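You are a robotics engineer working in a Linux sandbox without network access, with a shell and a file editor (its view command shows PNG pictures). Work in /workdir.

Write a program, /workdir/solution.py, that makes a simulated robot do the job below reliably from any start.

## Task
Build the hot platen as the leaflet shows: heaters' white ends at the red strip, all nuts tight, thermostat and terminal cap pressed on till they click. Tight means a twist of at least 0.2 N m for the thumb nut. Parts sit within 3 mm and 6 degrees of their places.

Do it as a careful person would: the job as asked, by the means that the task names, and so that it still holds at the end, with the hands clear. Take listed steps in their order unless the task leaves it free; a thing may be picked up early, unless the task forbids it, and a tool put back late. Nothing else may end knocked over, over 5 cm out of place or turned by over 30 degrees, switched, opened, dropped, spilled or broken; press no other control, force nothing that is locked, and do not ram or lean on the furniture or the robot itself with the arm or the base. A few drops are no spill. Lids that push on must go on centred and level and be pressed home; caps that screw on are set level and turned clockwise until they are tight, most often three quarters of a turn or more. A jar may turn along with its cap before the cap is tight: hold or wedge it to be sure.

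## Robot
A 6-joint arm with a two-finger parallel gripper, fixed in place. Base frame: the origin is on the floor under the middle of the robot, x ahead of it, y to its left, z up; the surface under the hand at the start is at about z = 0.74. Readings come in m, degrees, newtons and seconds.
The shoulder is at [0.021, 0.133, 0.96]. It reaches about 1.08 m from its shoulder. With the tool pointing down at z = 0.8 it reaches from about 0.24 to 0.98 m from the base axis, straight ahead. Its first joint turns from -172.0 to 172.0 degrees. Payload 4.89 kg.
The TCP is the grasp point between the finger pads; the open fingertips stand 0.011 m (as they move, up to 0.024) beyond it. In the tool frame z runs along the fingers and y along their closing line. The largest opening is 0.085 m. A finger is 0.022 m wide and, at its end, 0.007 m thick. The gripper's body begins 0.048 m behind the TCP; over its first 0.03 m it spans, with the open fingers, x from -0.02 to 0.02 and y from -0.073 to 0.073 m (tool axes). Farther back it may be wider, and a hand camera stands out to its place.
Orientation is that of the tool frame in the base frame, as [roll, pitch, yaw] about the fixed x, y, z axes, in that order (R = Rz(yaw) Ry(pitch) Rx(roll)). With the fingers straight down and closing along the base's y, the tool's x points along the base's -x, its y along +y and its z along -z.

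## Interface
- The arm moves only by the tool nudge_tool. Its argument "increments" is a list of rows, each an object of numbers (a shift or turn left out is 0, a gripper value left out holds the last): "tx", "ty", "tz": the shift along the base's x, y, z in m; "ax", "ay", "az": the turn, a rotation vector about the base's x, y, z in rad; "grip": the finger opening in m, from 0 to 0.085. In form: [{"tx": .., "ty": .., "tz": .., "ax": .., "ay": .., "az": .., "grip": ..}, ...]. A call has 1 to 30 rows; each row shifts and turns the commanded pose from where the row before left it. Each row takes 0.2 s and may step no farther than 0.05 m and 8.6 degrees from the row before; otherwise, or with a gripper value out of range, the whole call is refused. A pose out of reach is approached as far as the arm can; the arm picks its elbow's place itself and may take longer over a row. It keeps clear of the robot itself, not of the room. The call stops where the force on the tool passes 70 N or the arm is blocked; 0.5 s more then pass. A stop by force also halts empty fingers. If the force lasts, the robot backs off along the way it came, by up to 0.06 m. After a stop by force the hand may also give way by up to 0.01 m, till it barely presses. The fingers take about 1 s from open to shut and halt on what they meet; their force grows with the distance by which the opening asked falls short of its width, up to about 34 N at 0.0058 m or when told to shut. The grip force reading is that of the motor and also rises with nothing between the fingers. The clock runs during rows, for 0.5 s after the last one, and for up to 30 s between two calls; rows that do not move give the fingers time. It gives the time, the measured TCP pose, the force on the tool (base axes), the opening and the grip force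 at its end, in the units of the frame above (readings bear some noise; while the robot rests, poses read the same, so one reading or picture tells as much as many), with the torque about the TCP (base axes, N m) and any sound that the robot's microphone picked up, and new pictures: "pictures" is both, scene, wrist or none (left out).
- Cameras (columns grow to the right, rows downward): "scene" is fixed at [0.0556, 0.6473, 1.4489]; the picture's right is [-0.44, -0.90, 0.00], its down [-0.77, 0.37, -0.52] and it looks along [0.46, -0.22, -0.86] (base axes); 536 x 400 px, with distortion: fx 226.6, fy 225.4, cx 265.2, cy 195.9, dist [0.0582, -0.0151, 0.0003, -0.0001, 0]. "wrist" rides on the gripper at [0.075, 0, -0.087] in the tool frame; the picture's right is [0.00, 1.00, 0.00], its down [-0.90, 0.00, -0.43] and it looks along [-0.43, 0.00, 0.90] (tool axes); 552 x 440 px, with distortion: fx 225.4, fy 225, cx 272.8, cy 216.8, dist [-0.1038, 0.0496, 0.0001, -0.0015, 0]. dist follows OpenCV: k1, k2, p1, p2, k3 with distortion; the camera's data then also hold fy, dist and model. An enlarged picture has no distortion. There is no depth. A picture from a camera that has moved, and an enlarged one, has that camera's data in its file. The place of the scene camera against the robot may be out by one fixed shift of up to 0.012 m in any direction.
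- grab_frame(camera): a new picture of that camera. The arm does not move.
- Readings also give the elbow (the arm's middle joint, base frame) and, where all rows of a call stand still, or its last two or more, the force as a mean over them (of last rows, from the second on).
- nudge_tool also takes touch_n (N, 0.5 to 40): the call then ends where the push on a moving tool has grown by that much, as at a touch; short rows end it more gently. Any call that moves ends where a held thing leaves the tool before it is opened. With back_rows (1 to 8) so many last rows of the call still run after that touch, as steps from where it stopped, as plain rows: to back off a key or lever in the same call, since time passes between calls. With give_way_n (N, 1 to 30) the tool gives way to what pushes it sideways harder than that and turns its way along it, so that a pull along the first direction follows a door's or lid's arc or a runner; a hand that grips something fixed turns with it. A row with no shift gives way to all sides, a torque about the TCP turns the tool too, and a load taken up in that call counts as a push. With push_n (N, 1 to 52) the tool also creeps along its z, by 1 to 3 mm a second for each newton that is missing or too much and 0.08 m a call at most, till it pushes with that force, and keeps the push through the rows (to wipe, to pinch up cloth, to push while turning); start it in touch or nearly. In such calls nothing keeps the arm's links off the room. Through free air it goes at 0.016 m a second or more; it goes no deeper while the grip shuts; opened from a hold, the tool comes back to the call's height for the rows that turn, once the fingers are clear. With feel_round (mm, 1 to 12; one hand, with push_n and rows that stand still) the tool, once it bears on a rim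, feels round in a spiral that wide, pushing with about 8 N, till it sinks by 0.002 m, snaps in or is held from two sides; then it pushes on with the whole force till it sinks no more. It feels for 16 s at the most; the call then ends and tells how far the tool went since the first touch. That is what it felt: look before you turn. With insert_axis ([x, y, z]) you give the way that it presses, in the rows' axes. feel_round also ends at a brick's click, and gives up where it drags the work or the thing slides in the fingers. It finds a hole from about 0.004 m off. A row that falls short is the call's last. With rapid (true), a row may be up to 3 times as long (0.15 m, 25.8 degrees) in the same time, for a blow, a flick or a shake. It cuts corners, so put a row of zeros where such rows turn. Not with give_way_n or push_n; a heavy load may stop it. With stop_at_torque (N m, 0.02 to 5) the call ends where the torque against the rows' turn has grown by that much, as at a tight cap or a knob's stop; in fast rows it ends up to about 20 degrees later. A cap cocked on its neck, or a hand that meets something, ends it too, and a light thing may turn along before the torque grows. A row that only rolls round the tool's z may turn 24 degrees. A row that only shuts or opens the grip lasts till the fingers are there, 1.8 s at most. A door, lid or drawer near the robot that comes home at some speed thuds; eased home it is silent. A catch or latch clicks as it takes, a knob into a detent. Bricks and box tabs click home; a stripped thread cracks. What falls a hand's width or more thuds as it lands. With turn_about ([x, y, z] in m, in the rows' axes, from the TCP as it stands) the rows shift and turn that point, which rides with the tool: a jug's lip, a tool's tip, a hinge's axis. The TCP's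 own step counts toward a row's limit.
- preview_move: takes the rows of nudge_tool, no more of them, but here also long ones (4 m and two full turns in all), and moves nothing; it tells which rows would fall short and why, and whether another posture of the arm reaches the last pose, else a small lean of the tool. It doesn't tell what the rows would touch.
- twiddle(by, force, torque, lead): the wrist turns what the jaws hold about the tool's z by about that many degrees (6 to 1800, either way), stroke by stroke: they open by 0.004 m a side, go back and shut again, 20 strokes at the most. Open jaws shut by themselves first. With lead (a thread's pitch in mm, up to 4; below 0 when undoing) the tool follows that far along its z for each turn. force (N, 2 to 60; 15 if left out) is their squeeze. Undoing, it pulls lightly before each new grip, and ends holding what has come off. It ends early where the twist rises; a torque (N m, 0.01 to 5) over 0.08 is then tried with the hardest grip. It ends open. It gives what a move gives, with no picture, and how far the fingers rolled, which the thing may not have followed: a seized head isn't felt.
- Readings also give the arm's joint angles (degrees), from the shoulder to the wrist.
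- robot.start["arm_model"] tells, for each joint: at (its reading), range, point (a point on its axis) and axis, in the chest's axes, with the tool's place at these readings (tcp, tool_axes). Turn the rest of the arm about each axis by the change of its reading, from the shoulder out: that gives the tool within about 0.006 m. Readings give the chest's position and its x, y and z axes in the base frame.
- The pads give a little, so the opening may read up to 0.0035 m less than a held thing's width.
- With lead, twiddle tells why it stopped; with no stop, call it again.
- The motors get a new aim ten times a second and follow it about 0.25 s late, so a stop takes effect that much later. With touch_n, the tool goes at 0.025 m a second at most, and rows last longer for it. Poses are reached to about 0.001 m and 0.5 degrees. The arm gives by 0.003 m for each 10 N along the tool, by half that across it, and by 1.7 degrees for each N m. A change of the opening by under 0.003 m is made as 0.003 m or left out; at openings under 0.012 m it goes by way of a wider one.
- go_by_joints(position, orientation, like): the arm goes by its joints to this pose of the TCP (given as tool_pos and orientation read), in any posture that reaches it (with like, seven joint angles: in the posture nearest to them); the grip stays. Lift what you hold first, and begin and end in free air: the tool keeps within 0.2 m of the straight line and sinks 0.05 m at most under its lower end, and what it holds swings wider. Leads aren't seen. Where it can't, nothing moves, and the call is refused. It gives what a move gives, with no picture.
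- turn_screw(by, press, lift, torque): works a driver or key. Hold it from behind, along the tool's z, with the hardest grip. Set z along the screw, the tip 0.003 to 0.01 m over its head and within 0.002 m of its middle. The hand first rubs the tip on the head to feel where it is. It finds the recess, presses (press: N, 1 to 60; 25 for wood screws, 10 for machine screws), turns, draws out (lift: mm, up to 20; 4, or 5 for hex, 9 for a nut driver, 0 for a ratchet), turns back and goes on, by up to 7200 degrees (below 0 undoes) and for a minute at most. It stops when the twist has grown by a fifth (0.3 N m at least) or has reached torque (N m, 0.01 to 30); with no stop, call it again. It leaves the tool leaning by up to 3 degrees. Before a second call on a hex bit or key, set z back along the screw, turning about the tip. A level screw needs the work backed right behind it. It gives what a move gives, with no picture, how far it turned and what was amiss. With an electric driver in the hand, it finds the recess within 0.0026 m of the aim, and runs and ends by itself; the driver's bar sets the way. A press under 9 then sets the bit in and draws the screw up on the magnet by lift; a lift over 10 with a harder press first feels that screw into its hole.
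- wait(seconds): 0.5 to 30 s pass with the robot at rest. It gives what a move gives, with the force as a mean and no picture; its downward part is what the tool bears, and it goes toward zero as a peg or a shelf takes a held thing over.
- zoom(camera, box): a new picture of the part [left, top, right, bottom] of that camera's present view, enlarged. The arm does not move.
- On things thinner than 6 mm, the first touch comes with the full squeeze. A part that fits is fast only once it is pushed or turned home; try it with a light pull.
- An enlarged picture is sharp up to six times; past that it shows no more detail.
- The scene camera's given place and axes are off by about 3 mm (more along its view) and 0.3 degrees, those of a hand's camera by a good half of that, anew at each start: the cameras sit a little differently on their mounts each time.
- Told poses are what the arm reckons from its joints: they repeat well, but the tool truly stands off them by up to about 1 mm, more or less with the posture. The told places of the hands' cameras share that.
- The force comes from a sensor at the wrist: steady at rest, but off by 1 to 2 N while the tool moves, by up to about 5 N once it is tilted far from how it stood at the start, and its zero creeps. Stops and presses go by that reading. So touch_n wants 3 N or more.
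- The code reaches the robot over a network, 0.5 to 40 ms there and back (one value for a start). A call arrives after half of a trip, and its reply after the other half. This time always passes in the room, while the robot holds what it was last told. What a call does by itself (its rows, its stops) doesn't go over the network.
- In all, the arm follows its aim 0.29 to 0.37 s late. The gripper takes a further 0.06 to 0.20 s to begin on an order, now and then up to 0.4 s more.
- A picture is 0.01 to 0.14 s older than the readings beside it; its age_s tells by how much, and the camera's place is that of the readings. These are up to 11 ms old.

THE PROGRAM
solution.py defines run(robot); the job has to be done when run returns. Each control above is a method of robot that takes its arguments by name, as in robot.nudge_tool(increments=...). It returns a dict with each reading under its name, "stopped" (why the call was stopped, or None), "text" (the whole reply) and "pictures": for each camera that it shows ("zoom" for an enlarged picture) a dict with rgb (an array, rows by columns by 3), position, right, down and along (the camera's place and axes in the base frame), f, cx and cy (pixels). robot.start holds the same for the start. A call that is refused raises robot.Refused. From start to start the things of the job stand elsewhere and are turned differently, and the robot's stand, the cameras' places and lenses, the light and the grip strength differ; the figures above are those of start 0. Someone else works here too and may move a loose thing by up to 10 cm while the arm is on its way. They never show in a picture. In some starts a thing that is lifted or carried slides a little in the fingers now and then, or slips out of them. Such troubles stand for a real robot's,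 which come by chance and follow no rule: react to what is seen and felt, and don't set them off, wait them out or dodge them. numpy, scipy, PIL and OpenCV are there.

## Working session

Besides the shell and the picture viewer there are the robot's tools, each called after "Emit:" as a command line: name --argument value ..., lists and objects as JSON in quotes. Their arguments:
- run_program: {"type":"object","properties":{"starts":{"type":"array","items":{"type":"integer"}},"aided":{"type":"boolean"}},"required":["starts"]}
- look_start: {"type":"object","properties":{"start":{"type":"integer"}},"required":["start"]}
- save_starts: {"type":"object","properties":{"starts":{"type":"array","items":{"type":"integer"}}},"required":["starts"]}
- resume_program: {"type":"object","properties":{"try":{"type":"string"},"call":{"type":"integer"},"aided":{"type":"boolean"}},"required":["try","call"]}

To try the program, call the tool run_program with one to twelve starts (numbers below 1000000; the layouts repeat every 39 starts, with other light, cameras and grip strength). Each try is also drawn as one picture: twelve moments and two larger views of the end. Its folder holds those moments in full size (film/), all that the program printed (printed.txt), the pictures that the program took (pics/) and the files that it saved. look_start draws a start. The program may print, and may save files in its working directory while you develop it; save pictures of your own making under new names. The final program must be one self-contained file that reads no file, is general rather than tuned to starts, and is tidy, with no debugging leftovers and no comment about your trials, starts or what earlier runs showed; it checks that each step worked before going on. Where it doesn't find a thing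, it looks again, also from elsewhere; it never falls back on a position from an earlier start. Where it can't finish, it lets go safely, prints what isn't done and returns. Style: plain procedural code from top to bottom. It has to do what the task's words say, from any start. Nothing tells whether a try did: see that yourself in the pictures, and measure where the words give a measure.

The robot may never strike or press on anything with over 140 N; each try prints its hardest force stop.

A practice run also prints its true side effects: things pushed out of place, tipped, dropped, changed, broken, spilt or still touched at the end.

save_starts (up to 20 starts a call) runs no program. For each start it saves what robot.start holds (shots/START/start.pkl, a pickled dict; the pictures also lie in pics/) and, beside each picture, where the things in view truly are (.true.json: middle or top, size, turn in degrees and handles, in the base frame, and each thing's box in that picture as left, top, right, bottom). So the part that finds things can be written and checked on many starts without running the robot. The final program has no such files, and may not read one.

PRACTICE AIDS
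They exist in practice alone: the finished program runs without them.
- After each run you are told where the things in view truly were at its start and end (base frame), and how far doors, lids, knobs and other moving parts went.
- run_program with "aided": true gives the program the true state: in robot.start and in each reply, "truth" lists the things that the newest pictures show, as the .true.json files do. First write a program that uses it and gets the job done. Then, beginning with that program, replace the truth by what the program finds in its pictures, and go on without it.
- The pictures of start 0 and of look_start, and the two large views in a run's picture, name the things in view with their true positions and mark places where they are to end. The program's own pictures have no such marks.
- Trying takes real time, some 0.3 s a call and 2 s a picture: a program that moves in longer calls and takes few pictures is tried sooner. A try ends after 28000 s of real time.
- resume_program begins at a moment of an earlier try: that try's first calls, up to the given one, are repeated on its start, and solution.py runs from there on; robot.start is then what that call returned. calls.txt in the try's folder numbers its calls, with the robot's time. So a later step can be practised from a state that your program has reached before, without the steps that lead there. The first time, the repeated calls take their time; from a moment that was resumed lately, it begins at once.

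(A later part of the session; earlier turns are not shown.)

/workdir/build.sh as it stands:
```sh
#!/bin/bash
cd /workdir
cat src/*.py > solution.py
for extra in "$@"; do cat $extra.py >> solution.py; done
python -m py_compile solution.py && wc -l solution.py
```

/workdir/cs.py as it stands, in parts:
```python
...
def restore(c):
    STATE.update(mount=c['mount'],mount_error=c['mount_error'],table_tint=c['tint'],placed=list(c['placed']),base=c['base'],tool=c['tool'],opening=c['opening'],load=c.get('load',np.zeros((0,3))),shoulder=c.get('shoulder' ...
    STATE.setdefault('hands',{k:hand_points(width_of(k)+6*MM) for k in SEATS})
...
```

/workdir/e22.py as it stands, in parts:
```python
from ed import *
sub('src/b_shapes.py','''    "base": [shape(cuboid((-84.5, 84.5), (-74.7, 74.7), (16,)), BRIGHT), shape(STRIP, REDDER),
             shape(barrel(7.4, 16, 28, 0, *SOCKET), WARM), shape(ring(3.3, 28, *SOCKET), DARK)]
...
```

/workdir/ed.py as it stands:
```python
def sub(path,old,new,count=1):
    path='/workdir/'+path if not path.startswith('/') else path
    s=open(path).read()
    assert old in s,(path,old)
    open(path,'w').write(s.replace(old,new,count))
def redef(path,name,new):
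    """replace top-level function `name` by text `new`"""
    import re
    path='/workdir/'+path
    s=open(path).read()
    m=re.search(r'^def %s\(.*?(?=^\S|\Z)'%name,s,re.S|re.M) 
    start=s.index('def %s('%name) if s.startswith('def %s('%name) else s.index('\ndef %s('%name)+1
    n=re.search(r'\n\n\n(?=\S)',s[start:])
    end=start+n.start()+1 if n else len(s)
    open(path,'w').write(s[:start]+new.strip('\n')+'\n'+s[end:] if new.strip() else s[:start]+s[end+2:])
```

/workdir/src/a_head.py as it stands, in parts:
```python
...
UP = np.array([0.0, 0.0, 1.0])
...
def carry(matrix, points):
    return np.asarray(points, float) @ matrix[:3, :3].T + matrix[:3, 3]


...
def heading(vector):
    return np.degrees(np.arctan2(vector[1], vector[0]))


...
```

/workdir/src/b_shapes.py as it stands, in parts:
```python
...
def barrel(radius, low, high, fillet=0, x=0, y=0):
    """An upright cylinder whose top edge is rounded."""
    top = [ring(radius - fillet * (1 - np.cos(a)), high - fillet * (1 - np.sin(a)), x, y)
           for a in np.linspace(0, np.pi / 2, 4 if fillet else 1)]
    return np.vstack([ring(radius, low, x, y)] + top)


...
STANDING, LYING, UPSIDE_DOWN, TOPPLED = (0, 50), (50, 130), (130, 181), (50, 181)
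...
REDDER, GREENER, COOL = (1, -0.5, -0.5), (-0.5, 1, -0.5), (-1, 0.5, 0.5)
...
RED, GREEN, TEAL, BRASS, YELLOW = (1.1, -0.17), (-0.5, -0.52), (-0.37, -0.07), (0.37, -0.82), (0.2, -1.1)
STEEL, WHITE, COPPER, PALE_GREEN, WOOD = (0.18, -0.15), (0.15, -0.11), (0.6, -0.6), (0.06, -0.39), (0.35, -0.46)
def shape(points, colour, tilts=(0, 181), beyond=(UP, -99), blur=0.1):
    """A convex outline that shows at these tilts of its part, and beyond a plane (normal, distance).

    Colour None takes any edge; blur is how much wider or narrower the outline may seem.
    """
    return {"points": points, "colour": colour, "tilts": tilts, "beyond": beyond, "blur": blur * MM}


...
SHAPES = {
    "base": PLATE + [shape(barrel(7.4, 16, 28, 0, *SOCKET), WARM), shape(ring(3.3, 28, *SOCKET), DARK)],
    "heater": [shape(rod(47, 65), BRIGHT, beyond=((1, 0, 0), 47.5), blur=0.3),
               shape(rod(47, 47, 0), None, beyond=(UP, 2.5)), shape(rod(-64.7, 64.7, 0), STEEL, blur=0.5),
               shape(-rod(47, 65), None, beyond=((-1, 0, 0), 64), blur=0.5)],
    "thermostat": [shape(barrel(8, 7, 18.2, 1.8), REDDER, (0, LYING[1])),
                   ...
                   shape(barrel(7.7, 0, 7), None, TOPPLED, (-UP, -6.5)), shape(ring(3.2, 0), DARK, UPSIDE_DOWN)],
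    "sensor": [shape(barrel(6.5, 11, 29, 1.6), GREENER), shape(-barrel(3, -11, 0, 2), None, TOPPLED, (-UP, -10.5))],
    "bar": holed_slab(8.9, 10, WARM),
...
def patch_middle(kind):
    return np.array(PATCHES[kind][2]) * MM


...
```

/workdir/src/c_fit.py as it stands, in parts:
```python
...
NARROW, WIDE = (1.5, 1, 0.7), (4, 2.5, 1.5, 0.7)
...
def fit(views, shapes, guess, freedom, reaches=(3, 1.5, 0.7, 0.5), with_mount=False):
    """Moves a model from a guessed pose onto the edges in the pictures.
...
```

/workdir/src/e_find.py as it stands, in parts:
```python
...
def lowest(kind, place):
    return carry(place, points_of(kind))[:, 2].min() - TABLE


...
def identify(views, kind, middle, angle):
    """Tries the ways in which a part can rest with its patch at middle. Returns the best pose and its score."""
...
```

View /workdir/pics/m1.png

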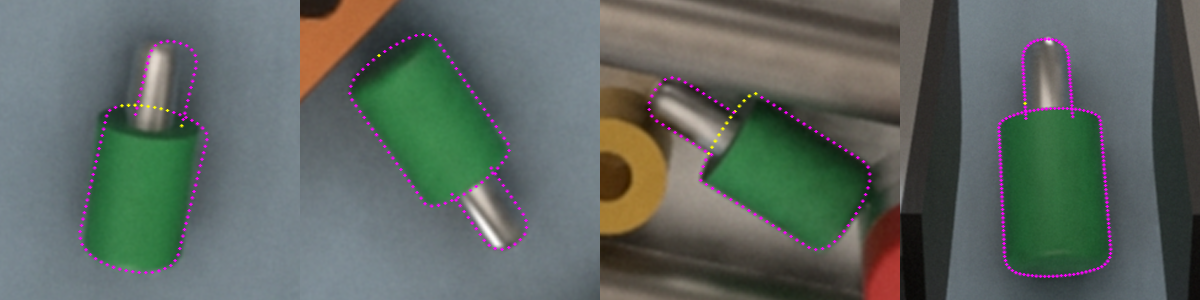

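```bash
cd /workdir && sed -n '1,7p' t52.py > t53.py && cat >> t53.py <<'E'
for name,body,bb,pin,pb in (('now',GREENER,.1,None,.1),('steel',GREENER,.1,STEEL,.1),('steel.3',GREENER,.1,STEEL,.3),('green+steel',GREEN,.1,STEEL,.3),('green.3+steel',GREEN,.3,STEEL,.3)):
    SHAPES['sensor']=[shape(barrel(6.5,11,29,1.6),GREENER,STANDING),shape(barrel(6.5,11,29,1.6),body,TOPPLED,blur=bb),shape(-barrel(3,-11,0,2),pin,TOPPLED,(-UP,-10.5),pb)]; out=''
    for c,V in C:
        restore(c)
        P,s=identify(V,'sensor',carry(c['result'],patch_middle('sensor'))+[0,0,.002],0) if len(V)>1 else fit(V,SHAPES['sensor'],c['result'],(.4,3,3,3,.4,0),WIDE)
        out+=' | %.2f %.0f z%.1f'%(s,heading(P[:3,2]),lowest('sensor',P)*1e3)
    print(name.ljust(14),out)
E
python t53.py
```

```text
now             | 0.63 -23 z0.0 | 0.72 14 z0.7 | 0.75 14 z-0.2 | 0.56 -170 z12.5 | 0.63 22 z13.1 | 0.83 14 z0.1 | 0.94 -18 z0.2 | 0.85 14 z0.0
steel           | 0.69 -20 z-1.1 | 0.74 15 z0.8 | 0.78 15 z-0.3 | 0.57 8 z15.8 | 0.52 22 z12.6 | 0.76 14 z0.1 | 0.77 -18 z0.1 | 0.74 14 z-0.0
steel.3         | 0.78 -19 z-1.0 | 0.76 15 z0.8 | 0.80 14 z-0.3 | 0.58 9 z15.7 | 0.52 21 z12.7 | 0.78 14 z0.1 | 0.77 -18 z0.2 | 0.74 14 z0.0
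green+steel     | 0.77 -15 z0.0 | 0.80 15 z0.2 | 0.85 15 z-0.7 | 0.68 9 z15.8 | 0.67 21 z13.5 | 0.82 14 z0.1 | 0.78 -17 z0.1 | 0.74 14 z0.0
green.3+steel   | 0.79 -16 z0.1 | 0.82 15 z0.7 | 0.84 14 z-0.5 | 0.71 11 z16.6 | 0.74 21 z15.9 | 0.82 14 z0.1 | 0.78 -17 z0.2 | 0.74 14 z0.0
```

```bash
cd /workdir && python - <<'E'
from ed import sub
sub('src/b_shapes.py','''    "sensor": [shape(barrel(6.5, 11, 29, 1.6), GREENER), shape(-barrel(3, -11, 0, 2), None, TOPPLED, (-UP, -10.5))],''','''    "sensor": [shape(barrel(6.5, 11, 29, 1.6), GREENER, STANDING),
               shape(barrel(6.5, 11, 29, 1.6), GREEN, TOPPLED, blur=0.3),
               shape(-barrel(3, -11, 0, 2), STEEL, TOPPLED, (-UP, -10.5), blur=0.3)],''')
E
python bench.py "kind=='sensor'" 045 046 042 | cut -c6- | tr '\n' ';' | cut -c1-1100; echo; ./build.sh; awk 'length>120{print FILENAME": "FNR}' solution.py; ./build.sh dev; rm -rf src_v5; cp -r src src_v5
```

```text
135 se61:0.80/1.00;136 se57:0.80/0.93;78 se57:0.80/1.00;79 se72:0.80/1.00;80 se81:0.80/0.99;81 se61:0.77/0.99;83 se57:0.73/0.93;84 se88:0.80/0.91;85 se72:0.80/1.00;89 se66:0.80/1.00;90 se71:0.70/0.98;95 ;117 se60:0.80/1.00;118 se74:0.80/1.00;119 se112:0.80/1.00;120 se59:0.80/1.00;126 se94:0.80/0.99;127 se76:0.70/0.97;130 se57:0.70/0.97;82 se57:0.80/1.00;86 se57:0.57/0.93;92 se64:0.80/0.93;93 se128:0.80/0.98;94 se57:0.80/0.99;121 se69:0.80/1.00;122 se68:0.77/0.96;123 se72:0.80/0.96;124 se59:0.80/1.00;125 se57:0.57/0.95;128 se59:0.80/1.00;129 se57:0.73/0.98;131 se64:0.80/0.97;132 se76:0.80/0.96;133 se77:0.63/0.93;134 se59:0.72/0.85 se70:0.71/0.71 TURN4 se94:0.62/0.70;174 se59:0.80/1.00;

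1808 solution.py
1918 solution.py
```

Emit:
run_program --starts '[173,212,156,157,158,159,160,161,162,165]' --aided true

```text
start 173: the program ran to its end; ended at 1648 s after 676 calls; force stops 0; side effects: none; picture: runs/048_start173/film.png
truly, at the start (base frame, m): cartridge heater middle [0.269, 0.801, 0.75], turned 37.0 degrees; cartridge heater middle [0.343, 0.751, 0.758], turned -36.0 degrees; cartridge heater middle [0.372, 0.73, 0.758], turned -36.0 degrees; cartridge heater middle [0.402, 0.709, 0.758], turned -36.0 degrees; heat sensor middle [0.247, 0.544, 0.746], turned 104.0 degrees; copper clamp bar middle [0.24, 0.617, 0.745], turned -62.0 degrees; insulating block middle [0.161, 0.579, 0.746], turned 124.0 degrees; copper clamp bar middle [0.059, 0.777, 0.745], turned -179.0 degrees; insulating block middle [0.24, 0.921, 0.746], turned -27.0 degrees; platen cover middle [0.828, 0.332, 0.767], turned -32.0 degrees; white spacer middle [0.612, 0.583, 0.747], turned -167.0 degrees; white spacer middle [0.507, 0.202, 0.747], turned -10.0 degrees; white spacer middle [0.69, 0.572, 0.747], turned 53.0 degrees; white spacer middle [0.299, 0.492, 0.747], turned 103.0 degrees; safety thermostat middle [0.526, 0.685, 0.749], turned -58.0 degrees; terminal cap middle [0.398, 0.307, 0.749], turned 10.0 degrees
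truly, at the end (base frame, m): platen cover middle [0.424, 0.523, 0.808], turned -45.0 degrees; terminal cap middle [0.463, 0.562, 0.822], turned 40.0 degrees; thumb nut middle [0.511, 0.509, 0.815], turned 113.0 degrees; thumb nut middle [0.438, 0.435, 0.815], turned 64.0 degrees; thumb nut middle [0.336, 0.537, 0.815], turned 49.0 degrees; thumb nut middle [0.409, 0.611, 0.815], turned -34.0 degrees; heater plate middle [0.423, 0.523, 0.78], turned -45.0 degrees; sensor stand middle [0.491, 0.647, 0.75], turned -45.0 degrees; heater stand middle [0.358, 0.74, 0.749], turned -36.0 degrees; leaflet middle [0.583, 0.831, 0.873], turned -41.0 degrees
The platen is built.

start 212: the program ran to its end; ended at 1673 s after 692 calls; force stops 0; side effects: none; picture: runs/048_start212/film.png
truly, at the start (base frame, m): cartridge heater middle [0.269, 0.801, 0.75], turned 37.0 degrees; cartridge heater middle [0.343, 0.751, 0.758], turned -36.0 degrees; cartridge heater middle [0.372, 0.73, 0.758], turned -36.0 degrees; cartridge heater middle [0.402, 0.709, 0.758], turned -36.0 degrees; heat sensor middle [0.247, 0.544, 0.746], turned 104.0 degrees; copper clamp bar middle [0.24, 0.617, 0.745], turned -62.0 degrees; insulating block middle [0.161, 0.579, 0.746], turned 124.0 degrees; copper clamp bar middle [0.059, 0.777, 0.745], turned -179.0 degrees; insulating block middle [0.24, 0.921, 0.746], turned -27.0 degrees; platen cover middle [0.828, 0.332, 0.767], turned -32.0 degrees; white spacer middle [0.507, 0.202, 0.747], turned -10.0 degrees; white spacer middle [0.299, 0.492, 0.747], turned 103.0 degrees; safety thermostat middle [0.526, 0.685, 0.749], turned -58.0 degrees; terminal cap middle [0.398, 0.307, 0.749], turned 10.0 degrees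; thumb nut middle [0.303, 0.415, 0.747], turned 163.0 degrees; thumb nut middle [0.527, 0.337, 0.747], turned 142.0 degrees
truly, at the end (base frame, m): platen cover middle [0.424, 0.523, 0.808], turned -45.0 degrees; terminal cap middle [0.463, 0.562, 0.822], turned 56.0 degrees; thumb nut middle [0.511, 0.509, 0.815], turned 112.0 degrees; thumb nut middle [0.336, 0.537, 0.815], turned 151.0 degrees; thumb nut middle [0.41, 0.611, 0.815], turned 90.0 degrees; thumb nut middle [0.438, 0.435, 0.815], turned -51.0 degrees; heater plate middle [0.424, 0.523, 0.78], turned -45.0 degrees; sensor stand middle [0.491, 0.647, 0.75], turned -45.0 degrees; heater stand middle [0.358, 0.74, 0.749], turned -36.0 degrees; leaflet middle [0.583, 0.831, 0.873], turned -41.0 degrees
The platen is built.

start 156: the program ran to its end; ended at 1615 s after 635 calls; force stops 0; side effects: none; picture: runs/048_start156/film.png
truly, at the start (base frame, m): cartridge heater middle [0.315, 0.697, 0.75], turned 104.0 degrees; cartridge heater middle [0.414, 0.707, 0.758], turned -22.0 degrees; cartridge heater middle [0.448, 0.693, 0.758], turned -22.0 degrees; cartridge heater middle [0.481, 0.68, 0.758], turned -22.0 degrees; heat sensor middle [0.658, 0.707, 0.754], turned 56.0 degrees; copper clamp bar middle [0.154, 0.851, 0.745], turned 36.0 degrees; insulating block middle [0.487, 0.829, 0.746], turned -46.0 degrees; copper clamp bar middle [0.339, 0.516, 0.745], turned 154.0 degrees; insulating block middle [0.329, 0.875, 0.746], turned 41.0 degrees; platen cover middle [0.904, 0.37, 0.767], turned -76.0 degrees; white spacer middle [0.456, 0.464, 0.747], turned 151.0 degrees; white spacer middle [0.556, 0.733, 0.747], turned 144.0 degrees; white spacer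 middle [0.714, 0.579, 0.747], turned -91.0 degrees; safety thermostat middle [0.657, 0.578, 0.749], turned -93.0 degrees; terminal cap middle [0.717, 0.193, 0.749], turned -112.0 degrees; thumb nut middle [0.527, 0.393, 0.747], turned 17.0 degrees
truly, at the end (base frame, m): platen cover middle [0.565, 0.524, 0.808], turned -45.0 degrees; terminal cap middle [0.604, 0.563, 0.822], turned -82.0 degrees; thumb nut middle [0.551, 0.612, 0.815], turned 56.0 degrees; thumb nut middle [0.653, 0.51, 0.815], turned 133.0 degrees; thumb nut middle [0.579, 0.436, 0.815], turned -2.0 degrees; thumb nut middle [0.478, 0.538, 0.815], turned -55.0 degrees; heater plate middle [0.565, 0.524, 0.78], turned -45.0 degrees; sensor stand middle [0.633, 0.647, 0.75], turned -45.0 degrees; leaflet middle [0.796, 0.758, 0.873], turned -43.0 degrees; heater stand middle [0.431, 0.7, 0.749], turned -22.0 degrees
The platen is built.

start 157: the program ran to its end; ended at 1632 s after 677 calls; force stops 0; side effects: none; picture: runs/048_start157/film.png
truly, at the start (base frame, m): cartridge heater middle [0.463, 0.704, 0.75], turned -179.0 degrees; cartridge heater middle [0.483, 0.615, 0.758], turned -53.0 degrees; cartridge heater middle [0.505, 0.587, 0.758], turned -53.0 degrees; cartridge heater middle [0.526, 0.558, 0.758], turned -53.0 degrees; heat sensor middle [0.457, 0.433, 0.754], turned 39.0 degrees; copper clamp bar middle [0.387, 0.52, 0.745], turned -39.0 degrees; insulating block middle [0.387, 0.683, 0.746], turned 41.0 degrees; copper clamp bar middle [0.391, 0.388, 0.745], turned 119.0 degrees; insulating block middle [0.378, 0.872, 0.746], turned 175.0 degrees; platen cover middle [0.918, 0.155, 0.767], turned 75.0 degrees; white spacer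 middle [0.781, 0.286, 0.747], turned 84.0 degrees; white spacer middle [0.769, 0.441, 0.747], turned -165.0 degrees; white spacer middle [0.726, 0.277, 0.747], turned 42.0 degrees; safety thermostat middle [0.767, 0.507, 0.749], turned -173.0 degrees; terminal cap middle [0.641, 0.125, 0.749], turned 9.0 degrees; thumb nut middle [0.507, 0.304, 0.747], turned -75.0 degrees
truly, at the end (base frame, m): platen cover middle [0.601, 0.417, 0.808], turned -45.0 degrees; terminal cap middle [0.64, 0.455, 0.822], turned 45.0 degrees; thumb nut middle [0.615, 0.329, 0.815], turned -153.0 degrees; thumb nut middle [0.513, 0.431, 0.815], turned 26.0 degrees; thumb nut middle [0.587, 0.505, 0.815], turned 3.0 degrees; thumb nut middle [0.689, 0.403, 0.815], turned 172.0 degrees; heater plate middle [0.601, 0.417, 0.78], turned -45.0 degrees; sensor stand middle [0.668, 0.541, 0.75], turned -45.0 degrees; heater stand middle [0.494, 0.601, 0.749], turned -53.0 degrees; leaflet middle [0.842, 0.675, 0.873], turned -47.0 degrees
The platen is built.

start 158: the program ran to its end; ended at 1644 s after 671 calls; force stops 0; side effects: none; picture: runs/048_start158/film.png
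truly, at the start (base frame, m): cartridge heater middle [0.345, 0.748, 0.757], turned -71.0 degrees; cartridge heater middle [0.414, 0.683, 0.758], turned -47.0 degrees; cartridge heater middle [0.439, 0.657, 0.758], turned -47.0 degrees; cartridge heater middle [0.478, 0.565, 0.746], turned 135.0 degrees; copper clamp bar middle [0.334, 0.505, 0.745], turned 149.0 degrees; insulating block middle [0.315, 0.758, 0.746], turned 43.0 degrees; copper clamp bar middle [0.33, 0.604, 0.745], turned -52.0 degrees; insulating block middle [0.163, 0.805, 0.746], turned -162.0 degrees; platen cover middle [0.819, 0.236, 0.767], turned -41.0 degrees; white spacer middle [0.556, 0.723, 0.747], turned -8.0 degrees; white spacer middle [0.418, 0.397, 0.747], turned -76.0 degrees; white spacer middle [0.618, 0.253, 0.747], turned -97.0 degrees; white spacer middle [0.642, 0.388, 0.747], turned 47.0 degrees; terminal cap middle [0.676, 0.189, 0.749], turned -50.0 degrees; thumb nut middle [0.615, 0.342, 0.747], turned 14.0 degrees; thumb nut middle [0.541, 0.318, 0.747], turned 131.0 degrees
truly, at the end (base frame, m): platen cover middle [0.531, 0.487, 0.808], turned -45.0 degrees; terminal cap middle [0.57, 0.526, 0.822], turned -21.0 degrees; thumb nut middle [0.618, 0.472, 0.815], turned 1.0 degrees; thumb nut middle [0.443, 0.502, 0.815], turned 107.0 degrees; thumb nut middle [0.544, 0.4, 0.815], turned 10.0 degrees; thumb nut middle [0.517, 0.575, 0.815], turned -20.0 degrees; heater plate middle [0.53, 0.487, 0.78], turned -46.0 degrees; sensor stand middle [0.598, 0.612, 0.75], turned -45.0 degrees; heater stand middle [0.426, 0.67, 0.749], turned -47.0 degrees; leaflet middle [0.82, 0.683, 0.873], turned -46.0 degrees
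The platen is built.

start 159: the program ran to its end; ended at 1519 s after 630 calls; force stops 0; side effects: none; picture: runs/048_start159/film.png
truly, at the start (base frame, m): cartridge heater middle [0.52, 0.799, 0.746], turned -158.0 degrees; cartridge heater middle [0.472, 0.648, 0.758], turned -43.0 degrees; cartridge heater middle [0.498, 0.624, 0.758], turned -43.0 degrees; cartridge heater middle [0.524, 0.599, 0.758], turned -43.0 degrees; heat sensor middle [0.754, 0.518, 0.754], turned -33.0 degrees; copper clamp bar middle [0.278, 0.557, 0.745], turned 40.0 degrees; insulating block middle [0.332, 0.421, 0.746], turned 129.0 degrees; copper clamp bar middle [0.303, 0.707, 0.745], turned -134.0 degrees; insulating block middle [0.222, 0.806, 0.746], turned -159.0 degrees; platen cover middle [0.875, 0.241, 0.767], turned 37.0 degrees; white spacer middle [0.506, 0.318, 0.747], turned 86.0 degrees; white spacer middle [0.613, 0.315, 0.747], turned 172.0 degrees; white spacer middle [0.422, 0.422, 0.747], turned -100.0 degrees; white spacer middle [0.608, 0.265, 0.747], turned 98.0 degrees; safety thermostat middle [0.711, 0.502, 0.749], turned 86.0 degrees; terminal cap middle [0.701, 0.224, 0.749], turned -60.0 degrees
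truly, at the end (base frame, m): platen cover middle [0.566, 0.452, 0.808], turned -45.0 degrees; terminal cap middle [0.605, 0.491, 0.822], turned -30.0 degrees; thumb nut middle [0.478, 0.467, 0.815], turned -166.0 degrees; thumb nut middle [0.58, 0.365, 0.815], turned -68.0 degrees; thumb nut middle [0.552, 0.541, 0.815], turned 36.0 degrees; thumb nut middle [0.653, 0.439, 0.815], turned 58.0 degrees; heater plate middle [0.566, 0.453, 0.78], turned -45.0 degrees; sensor stand middle [0.633, 0.576, 0.75], turned -45.0 degrees; heater stand middle [0.485, 0.636, 0.749], turned -43.0 degrees; leaflet middle [0.872, 0.631, 0.873], turned -51.0 degrees
The platen is built.

start 160: the program ran to its end; ended at 1612 s after 700 calls; force stops 0; side effects: none; picture: runs/048_start160/film.png
truly, at the start (base frame, m): cartridge heater middle [0.904, 0.319, 0.746], turned 63.0 degrees; cartridge heater middle [0.832, 0.245, 0.758], turned -73.0 degrees; cartridge heater middle [0.842, 0.211, 0.758], turned -73.0 degrees; cartridge heater middle [0.853, 0.176, 0.758], turned -73.0 degrees; heat sensor middle [0.797, -0.201, 0.754], turned 118.0 degrees; copper clamp bar middle [0.696, 0.469, 0.745], turned 2.0 degrees; insulating block middle [0.962, 0.169, 0.746], turned 92.0 degrees; copper clamp bar middle [0.89, 0.365, 0.745], turned 171.0 degrees; insulating block middle [0.986, 0.463, 0.746], turned -32.0 degrees; platen cover middle [0.982, -0.329, 0.767], turned 158.0 degrees; white spacer middle [0.64, 0.042, 0.747], turned 54.0 degrees; white spacer middle [0.662, 0.13, 0.747], turned -125.0 degrees; white spacer middle [0.603, 0.122, 0.747], turned -33.0 degrees; white spacer middle [0.769, -0.105, 0.747], turned -127.0 degrees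; safety thermostat middle [0.958, -0.175, 0.749], turned 94.0 degrees; terminal cap middle [0.696, -0.219, 0.749], turned 19.0 degrees
truly, at the end (base frame, m): platen cover middle [0.77, 0.02, 0.808], turned -90.0 degrees; terminal cap middle [0.825, 0.02, 0.822], turned 33.0 degrees; thumb nut middle [0.718, 0.092, 0.815], turned -68.0 degrees; thumb nut middle [0.821, -0.052, 0.815], turned 144.0 degrees; thumb nut middle [0.717, -0.052, 0.815], turned 162.0 degrees; thumb nut middle [0.822, 0.092, 0.815], turned -55.0 degrees; heater plate middle [0.769, 0.02, 0.78], turned -90.0 degrees; sensor stand middle [0.905, 0.06, 0.75], turned -90.0 degrees; heater stand middle [0.837, 0.228, 0.749], turned -73.0 degrees; leaflet middle [1.108, 0.045, 0.873], turned -90.0 degrees
The platen is built.

start 161: the program ran to its end; ended at 1583 s after 669 calls; force stops 0; side effects: none; picture: runs/048_start161/film.png
truly, at the start (base frame, m): cartridge heater middle [0.365, 0.889, 0.758], turned 174.0 degrees; cartridge heater middle [0.449, 0.779, 0.758], turned -43.0 degrees; cartridge heater middle [0.476, 0.755, 0.758], turned -43.0 degrees; cartridge heater middle [0.502, 0.731, 0.758], turned -43.0 degrees; heat sensor middle [0.78, 0.487, 0.754], turned -64.0 degrees; copper clamp bar middle [0.209, 0.735, 0.745], turned -78.0 degrees; insulating block middle [0.333, 0.858, 0.746], turned 31.0 degrees; copper clamp bar middle [0.377, 0.661, 0.745], turned -74.0 degrees; insulating block middle [0.297, 0.918, 0.746], turned 31.0 degrees; platen cover middle [0.852, 0.384, 0.767], turned -38.0 degrees; white spacer middle [0.346, 0.478, 0.747], turned -21.0 degrees; white spacer middle [0.485, 0.359, 0.747], turned -82.0 degrees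; white spacer middle [0.644, 0.334, 0.747], turned 56.0 degrees; white spacer middle [0.604, 0.763, 0.747], turned -18.0 degrees; safety thermostat middle [0.695, 0.527, 0.749], turned -32.0 degrees; terminal cap middle [0.679, 0.396, 0.749], turned -36.0 degrees
truly, at the end (base frame, m): platen cover middle [0.53, 0.559, 0.808], turned -45.0 degrees; terminal cap middle [0.569, 0.598, 0.822], turned -21.0 degrees; thumb nut middle [0.442, 0.573, 0.815], turned 24.0 degrees; thumb nut middle [0.516, 0.647, 0.815], turned -157.0 degrees; thumb nut middle [0.543, 0.471, 0.815], turned -119.0 degrees; thumb nut middle [0.617, 0.544, 0.815], turned 35.0 degrees; heater plate middle [0.53, 0.559, 0.78], turned -45.0 degrees; sensor stand middle [0.598, 0.682, 0.75], turned -45.0 degrees; heater stand middle [0.462, 0.767, 0.749], turned -43.0 degrees; leaflet middle [0.709, 0.86, 0.873], turned -48.0 degrees
The platen is built.

start 162: the program ran to its end; ended at 1720 s after 703 calls; force stops 0; side effects: none; picture: runs/048_start162/film.png
truly, at the start (base frame, m): cartridge heater middle [0.33, 0.845, 0.758], turned 155.0 degrees; cartridge heater middle [0.35, 0.688, 0.758], turned -46.0 degrees; cartridge heater middle [0.375, 0.662, 0.758], turned -46.0 degrees; cartridge heater middle [0.4, 0.636, 0.758], turned -46.0 degrees; heat sensor middle [0.577, 0.571, 0.754], turned 166.0 degrees; copper clamp bar middle [0.266, 0.617, 0.745], turned -45.0 degrees; insulating block middle [0.282, 0.826, 0.746], turned 28.0 degrees; copper clamp bar middle [0.221, 0.519, 0.745], turned -74.0 degrees; insulating block middle [0.105, 0.713, 0.746], turned 64.0 degrees; platen cover middle [0.797, 0.329, 0.767], turned -100.0 degrees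; white spacer middle [0.576, 0.395, 0.747], turned 50.0 degrees; white spacer middle [0.54, 0.55, 0.747], turned 47.0 degrees; white spacer middle [0.65, 0.273, 0.747], turned -41.0 degrees; white spacer middle [0.415, 0.389, 0.747], turned -63.0 degrees; safety thermostat middle [0.592, 0.636, 0.749], turned -130.0 degrees; terminal cap middle [0.575, 0.158, 0.749], turned 22.0 degrees
truly, at the end (base frame, m): platen cover middle [0.463, 0.489, 0.808], turned -46.0 degrees; terminal cap middle [0.502, 0.527, 0.822], turned 65.0 degrees; thumb nut middle [0.45, 0.576, 0.815], turned -35.0 degrees; thumb nut middle [0.55, 0.472, 0.815], turned -176.0 degrees; thumb nut middle [0.375, 0.504, 0.815], turned -93.0 degrees; thumb nut middle [0.475, 0.4, 0.815], turned 126.0 degrees; heater plate middle [0.462, 0.488, 0.78], turned -46.0 degrees; sensor stand middle [0.527, 0.612, 0.75], turned -45.0 degrees; heater stand middle [0.363, 0.675, 0.749], turned -46.0 degrees; leaflet middle [0.677, 0.738, 0.873], turned -42.0 degrees
The platen is built.

start 165: the program ran to its end; ended at 1684 s after 690 calls; force stops 0; side effects: none; picture: runs/048_start165/film.png
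truly, at the start (base frame, m): cartridge heater middle [0.266, 0.736, 0.746], turned 151.0 degrees; cartridge heater middle [0.456, 0.704, 0.758], turned -41.0 degrees; cartridge heater middle [0.483, 0.68, 0.758], turned -41.0 degrees; cartridge heater middle [0.51, 0.656, 0.758], turned -41.0 degrees; copper clamp bar middle [0.466, 0.836, 0.745], turned 141.0 degrees; insulating block middle [0.264, 0.541, 0.746], turned 157.0 degrees; copper clamp bar middle [0.322, 0.721, 0.745], turned -137.0 degrees; insulating block middle [0.198, 0.752, 0.746], turned -152.0 degrees; platen cover middle [0.862, 0.253, 0.767], turned 45.0 degrees; white spacer middle [0.415, 0.579, 0.747], turned -34.0 degrees; white spacer middle [0.716, 0.579, 0.747], turned -119.0 degrees; white spacer middle [0.676, 0.535, 0.747], turned -161.0 degrees; safety thermostat middle [0.666, 0.586, 0.749], turned -16.0 degrees; terminal cap middle [0.647, 0.121, 0.749], turned -147.0 degrees; thumb nut middle [0.584, 0.328, 0.747], turned -84.0 degrees; thumb nut middle [0.626, 0.246, 0.747], turned 50.0 degrees
truly, at the end (base frame, m): platen cover middle [0.531, 0.487, 0.808], turned -45.0 degrees; terminal cap middle [0.569, 0.526, 0.822], turned -120.0 degrees; thumb nut middle [0.517, 0.575, 0.815], turned -35.0 degrees; thumb nut middle [0.618, 0.473, 0.815], turned 41.0 degrees; thumb nut middle [0.545, 0.4, 0.815], turned -153.0 degrees; thumb nut middle [0.443, 0.502, 0.815], turned 65.0 degrees; heater plate middle [0.531, 0.488, 0.78], turned -45.0 degrees; sensor stand middle [0.598, 0.612, 0.75], turned -45.0 degrees; heater stand middle [0.47, 0.692, 0.749], turned -41.0 degrees; leaflet middle [0.851, 0.676, 0.873], turned -46.0 degrees
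The platen is built.
```

```bash
cd /workdir && python sm.py 048 160 | sed 's/ | The platen is built.//'
```

```text
== 048_start156 1615 c635 p175 END 20
== 048_start157 1632 c677 p188 END 20
   114s p29 heater NO: c64.6 slid[0,0,3,0,-2,0] s0.96@p32 set_down
   737s p140 nut ok: refit 0.45@p141
  1577s p180 cap ok: press_on_top
== 048_start158 1644 c671 p189 END 20
    73s p22 heater NO: cinf c41.1 TAKEFAIL@p24
   105s p27 heater NO: cinf c23.5 set_down
== 048_start159 1519 c630 p177 END 20
== 048_start160 1612 c700 p210 END 20
   304s p64 bar NO: refitNO 0.34@p65 TAKEFAIL@p65
   446s p93 block NO: cinf cinf shove
   506s p114 block ok: n96 n97 n98 SURVEY@p98 c29.7 c29.7 slid[0,7,0,5,0,-6] s0.90@p117
== 048_start161 1583 c669 p189 END 20
   150s p36 heater NO: cinf set_down
== 048_start162 1720 c703 p194 END 20
    80s p24 heater NO: cinf set_down
   378s p75 bar NO: refitNO 0.01@p76 TAKEFAIL@p76
== 048_start165 1684 c690 p198 END 20
   200s p43 heater NO: cinf set_down
   379s p79 bar NO: refitNO 0.25@p80 TAKEFAIL@p80
== 048_start173 1648 c676 p195 END 20
   294s p59 sensor NO: <tilt91 z7> c54.7 c22.4 set_down
   332s p65 sensor ok: <tilt92 z7> c14.9 c14.2
== 048_start212 1673 c692 p205 END 20
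   282s p59 sensor NO: <tilt88 z6> cinf c22.9 cr3 set_down
   321s p65 sensor ok: <tilt93 z8> feel
   473s p97 block NO: refitNO 0.00@p98 TAKEFAIL@p98
   496s p102 block ok: c22.8 c19.9 slid[1,1,0,3,0,6] s0.95@p105
```

```bash
cd /workdir && cat build.sh && ./build.sh && wc -l solution.py && grep -n -i -E "dev|debug|truth|trial|start [0-9]|open\(|imwrite|pickle" solution.py | head -30
```

```text
#!/bin/bash
cd /workdir
cat src/*.py > solution.py
for extra in "$@"; do cat $extra.py >> solution.py; done
python -m py_compile solution.py && wc -l solution.py
1808 solution.py
1808 solution.py
```

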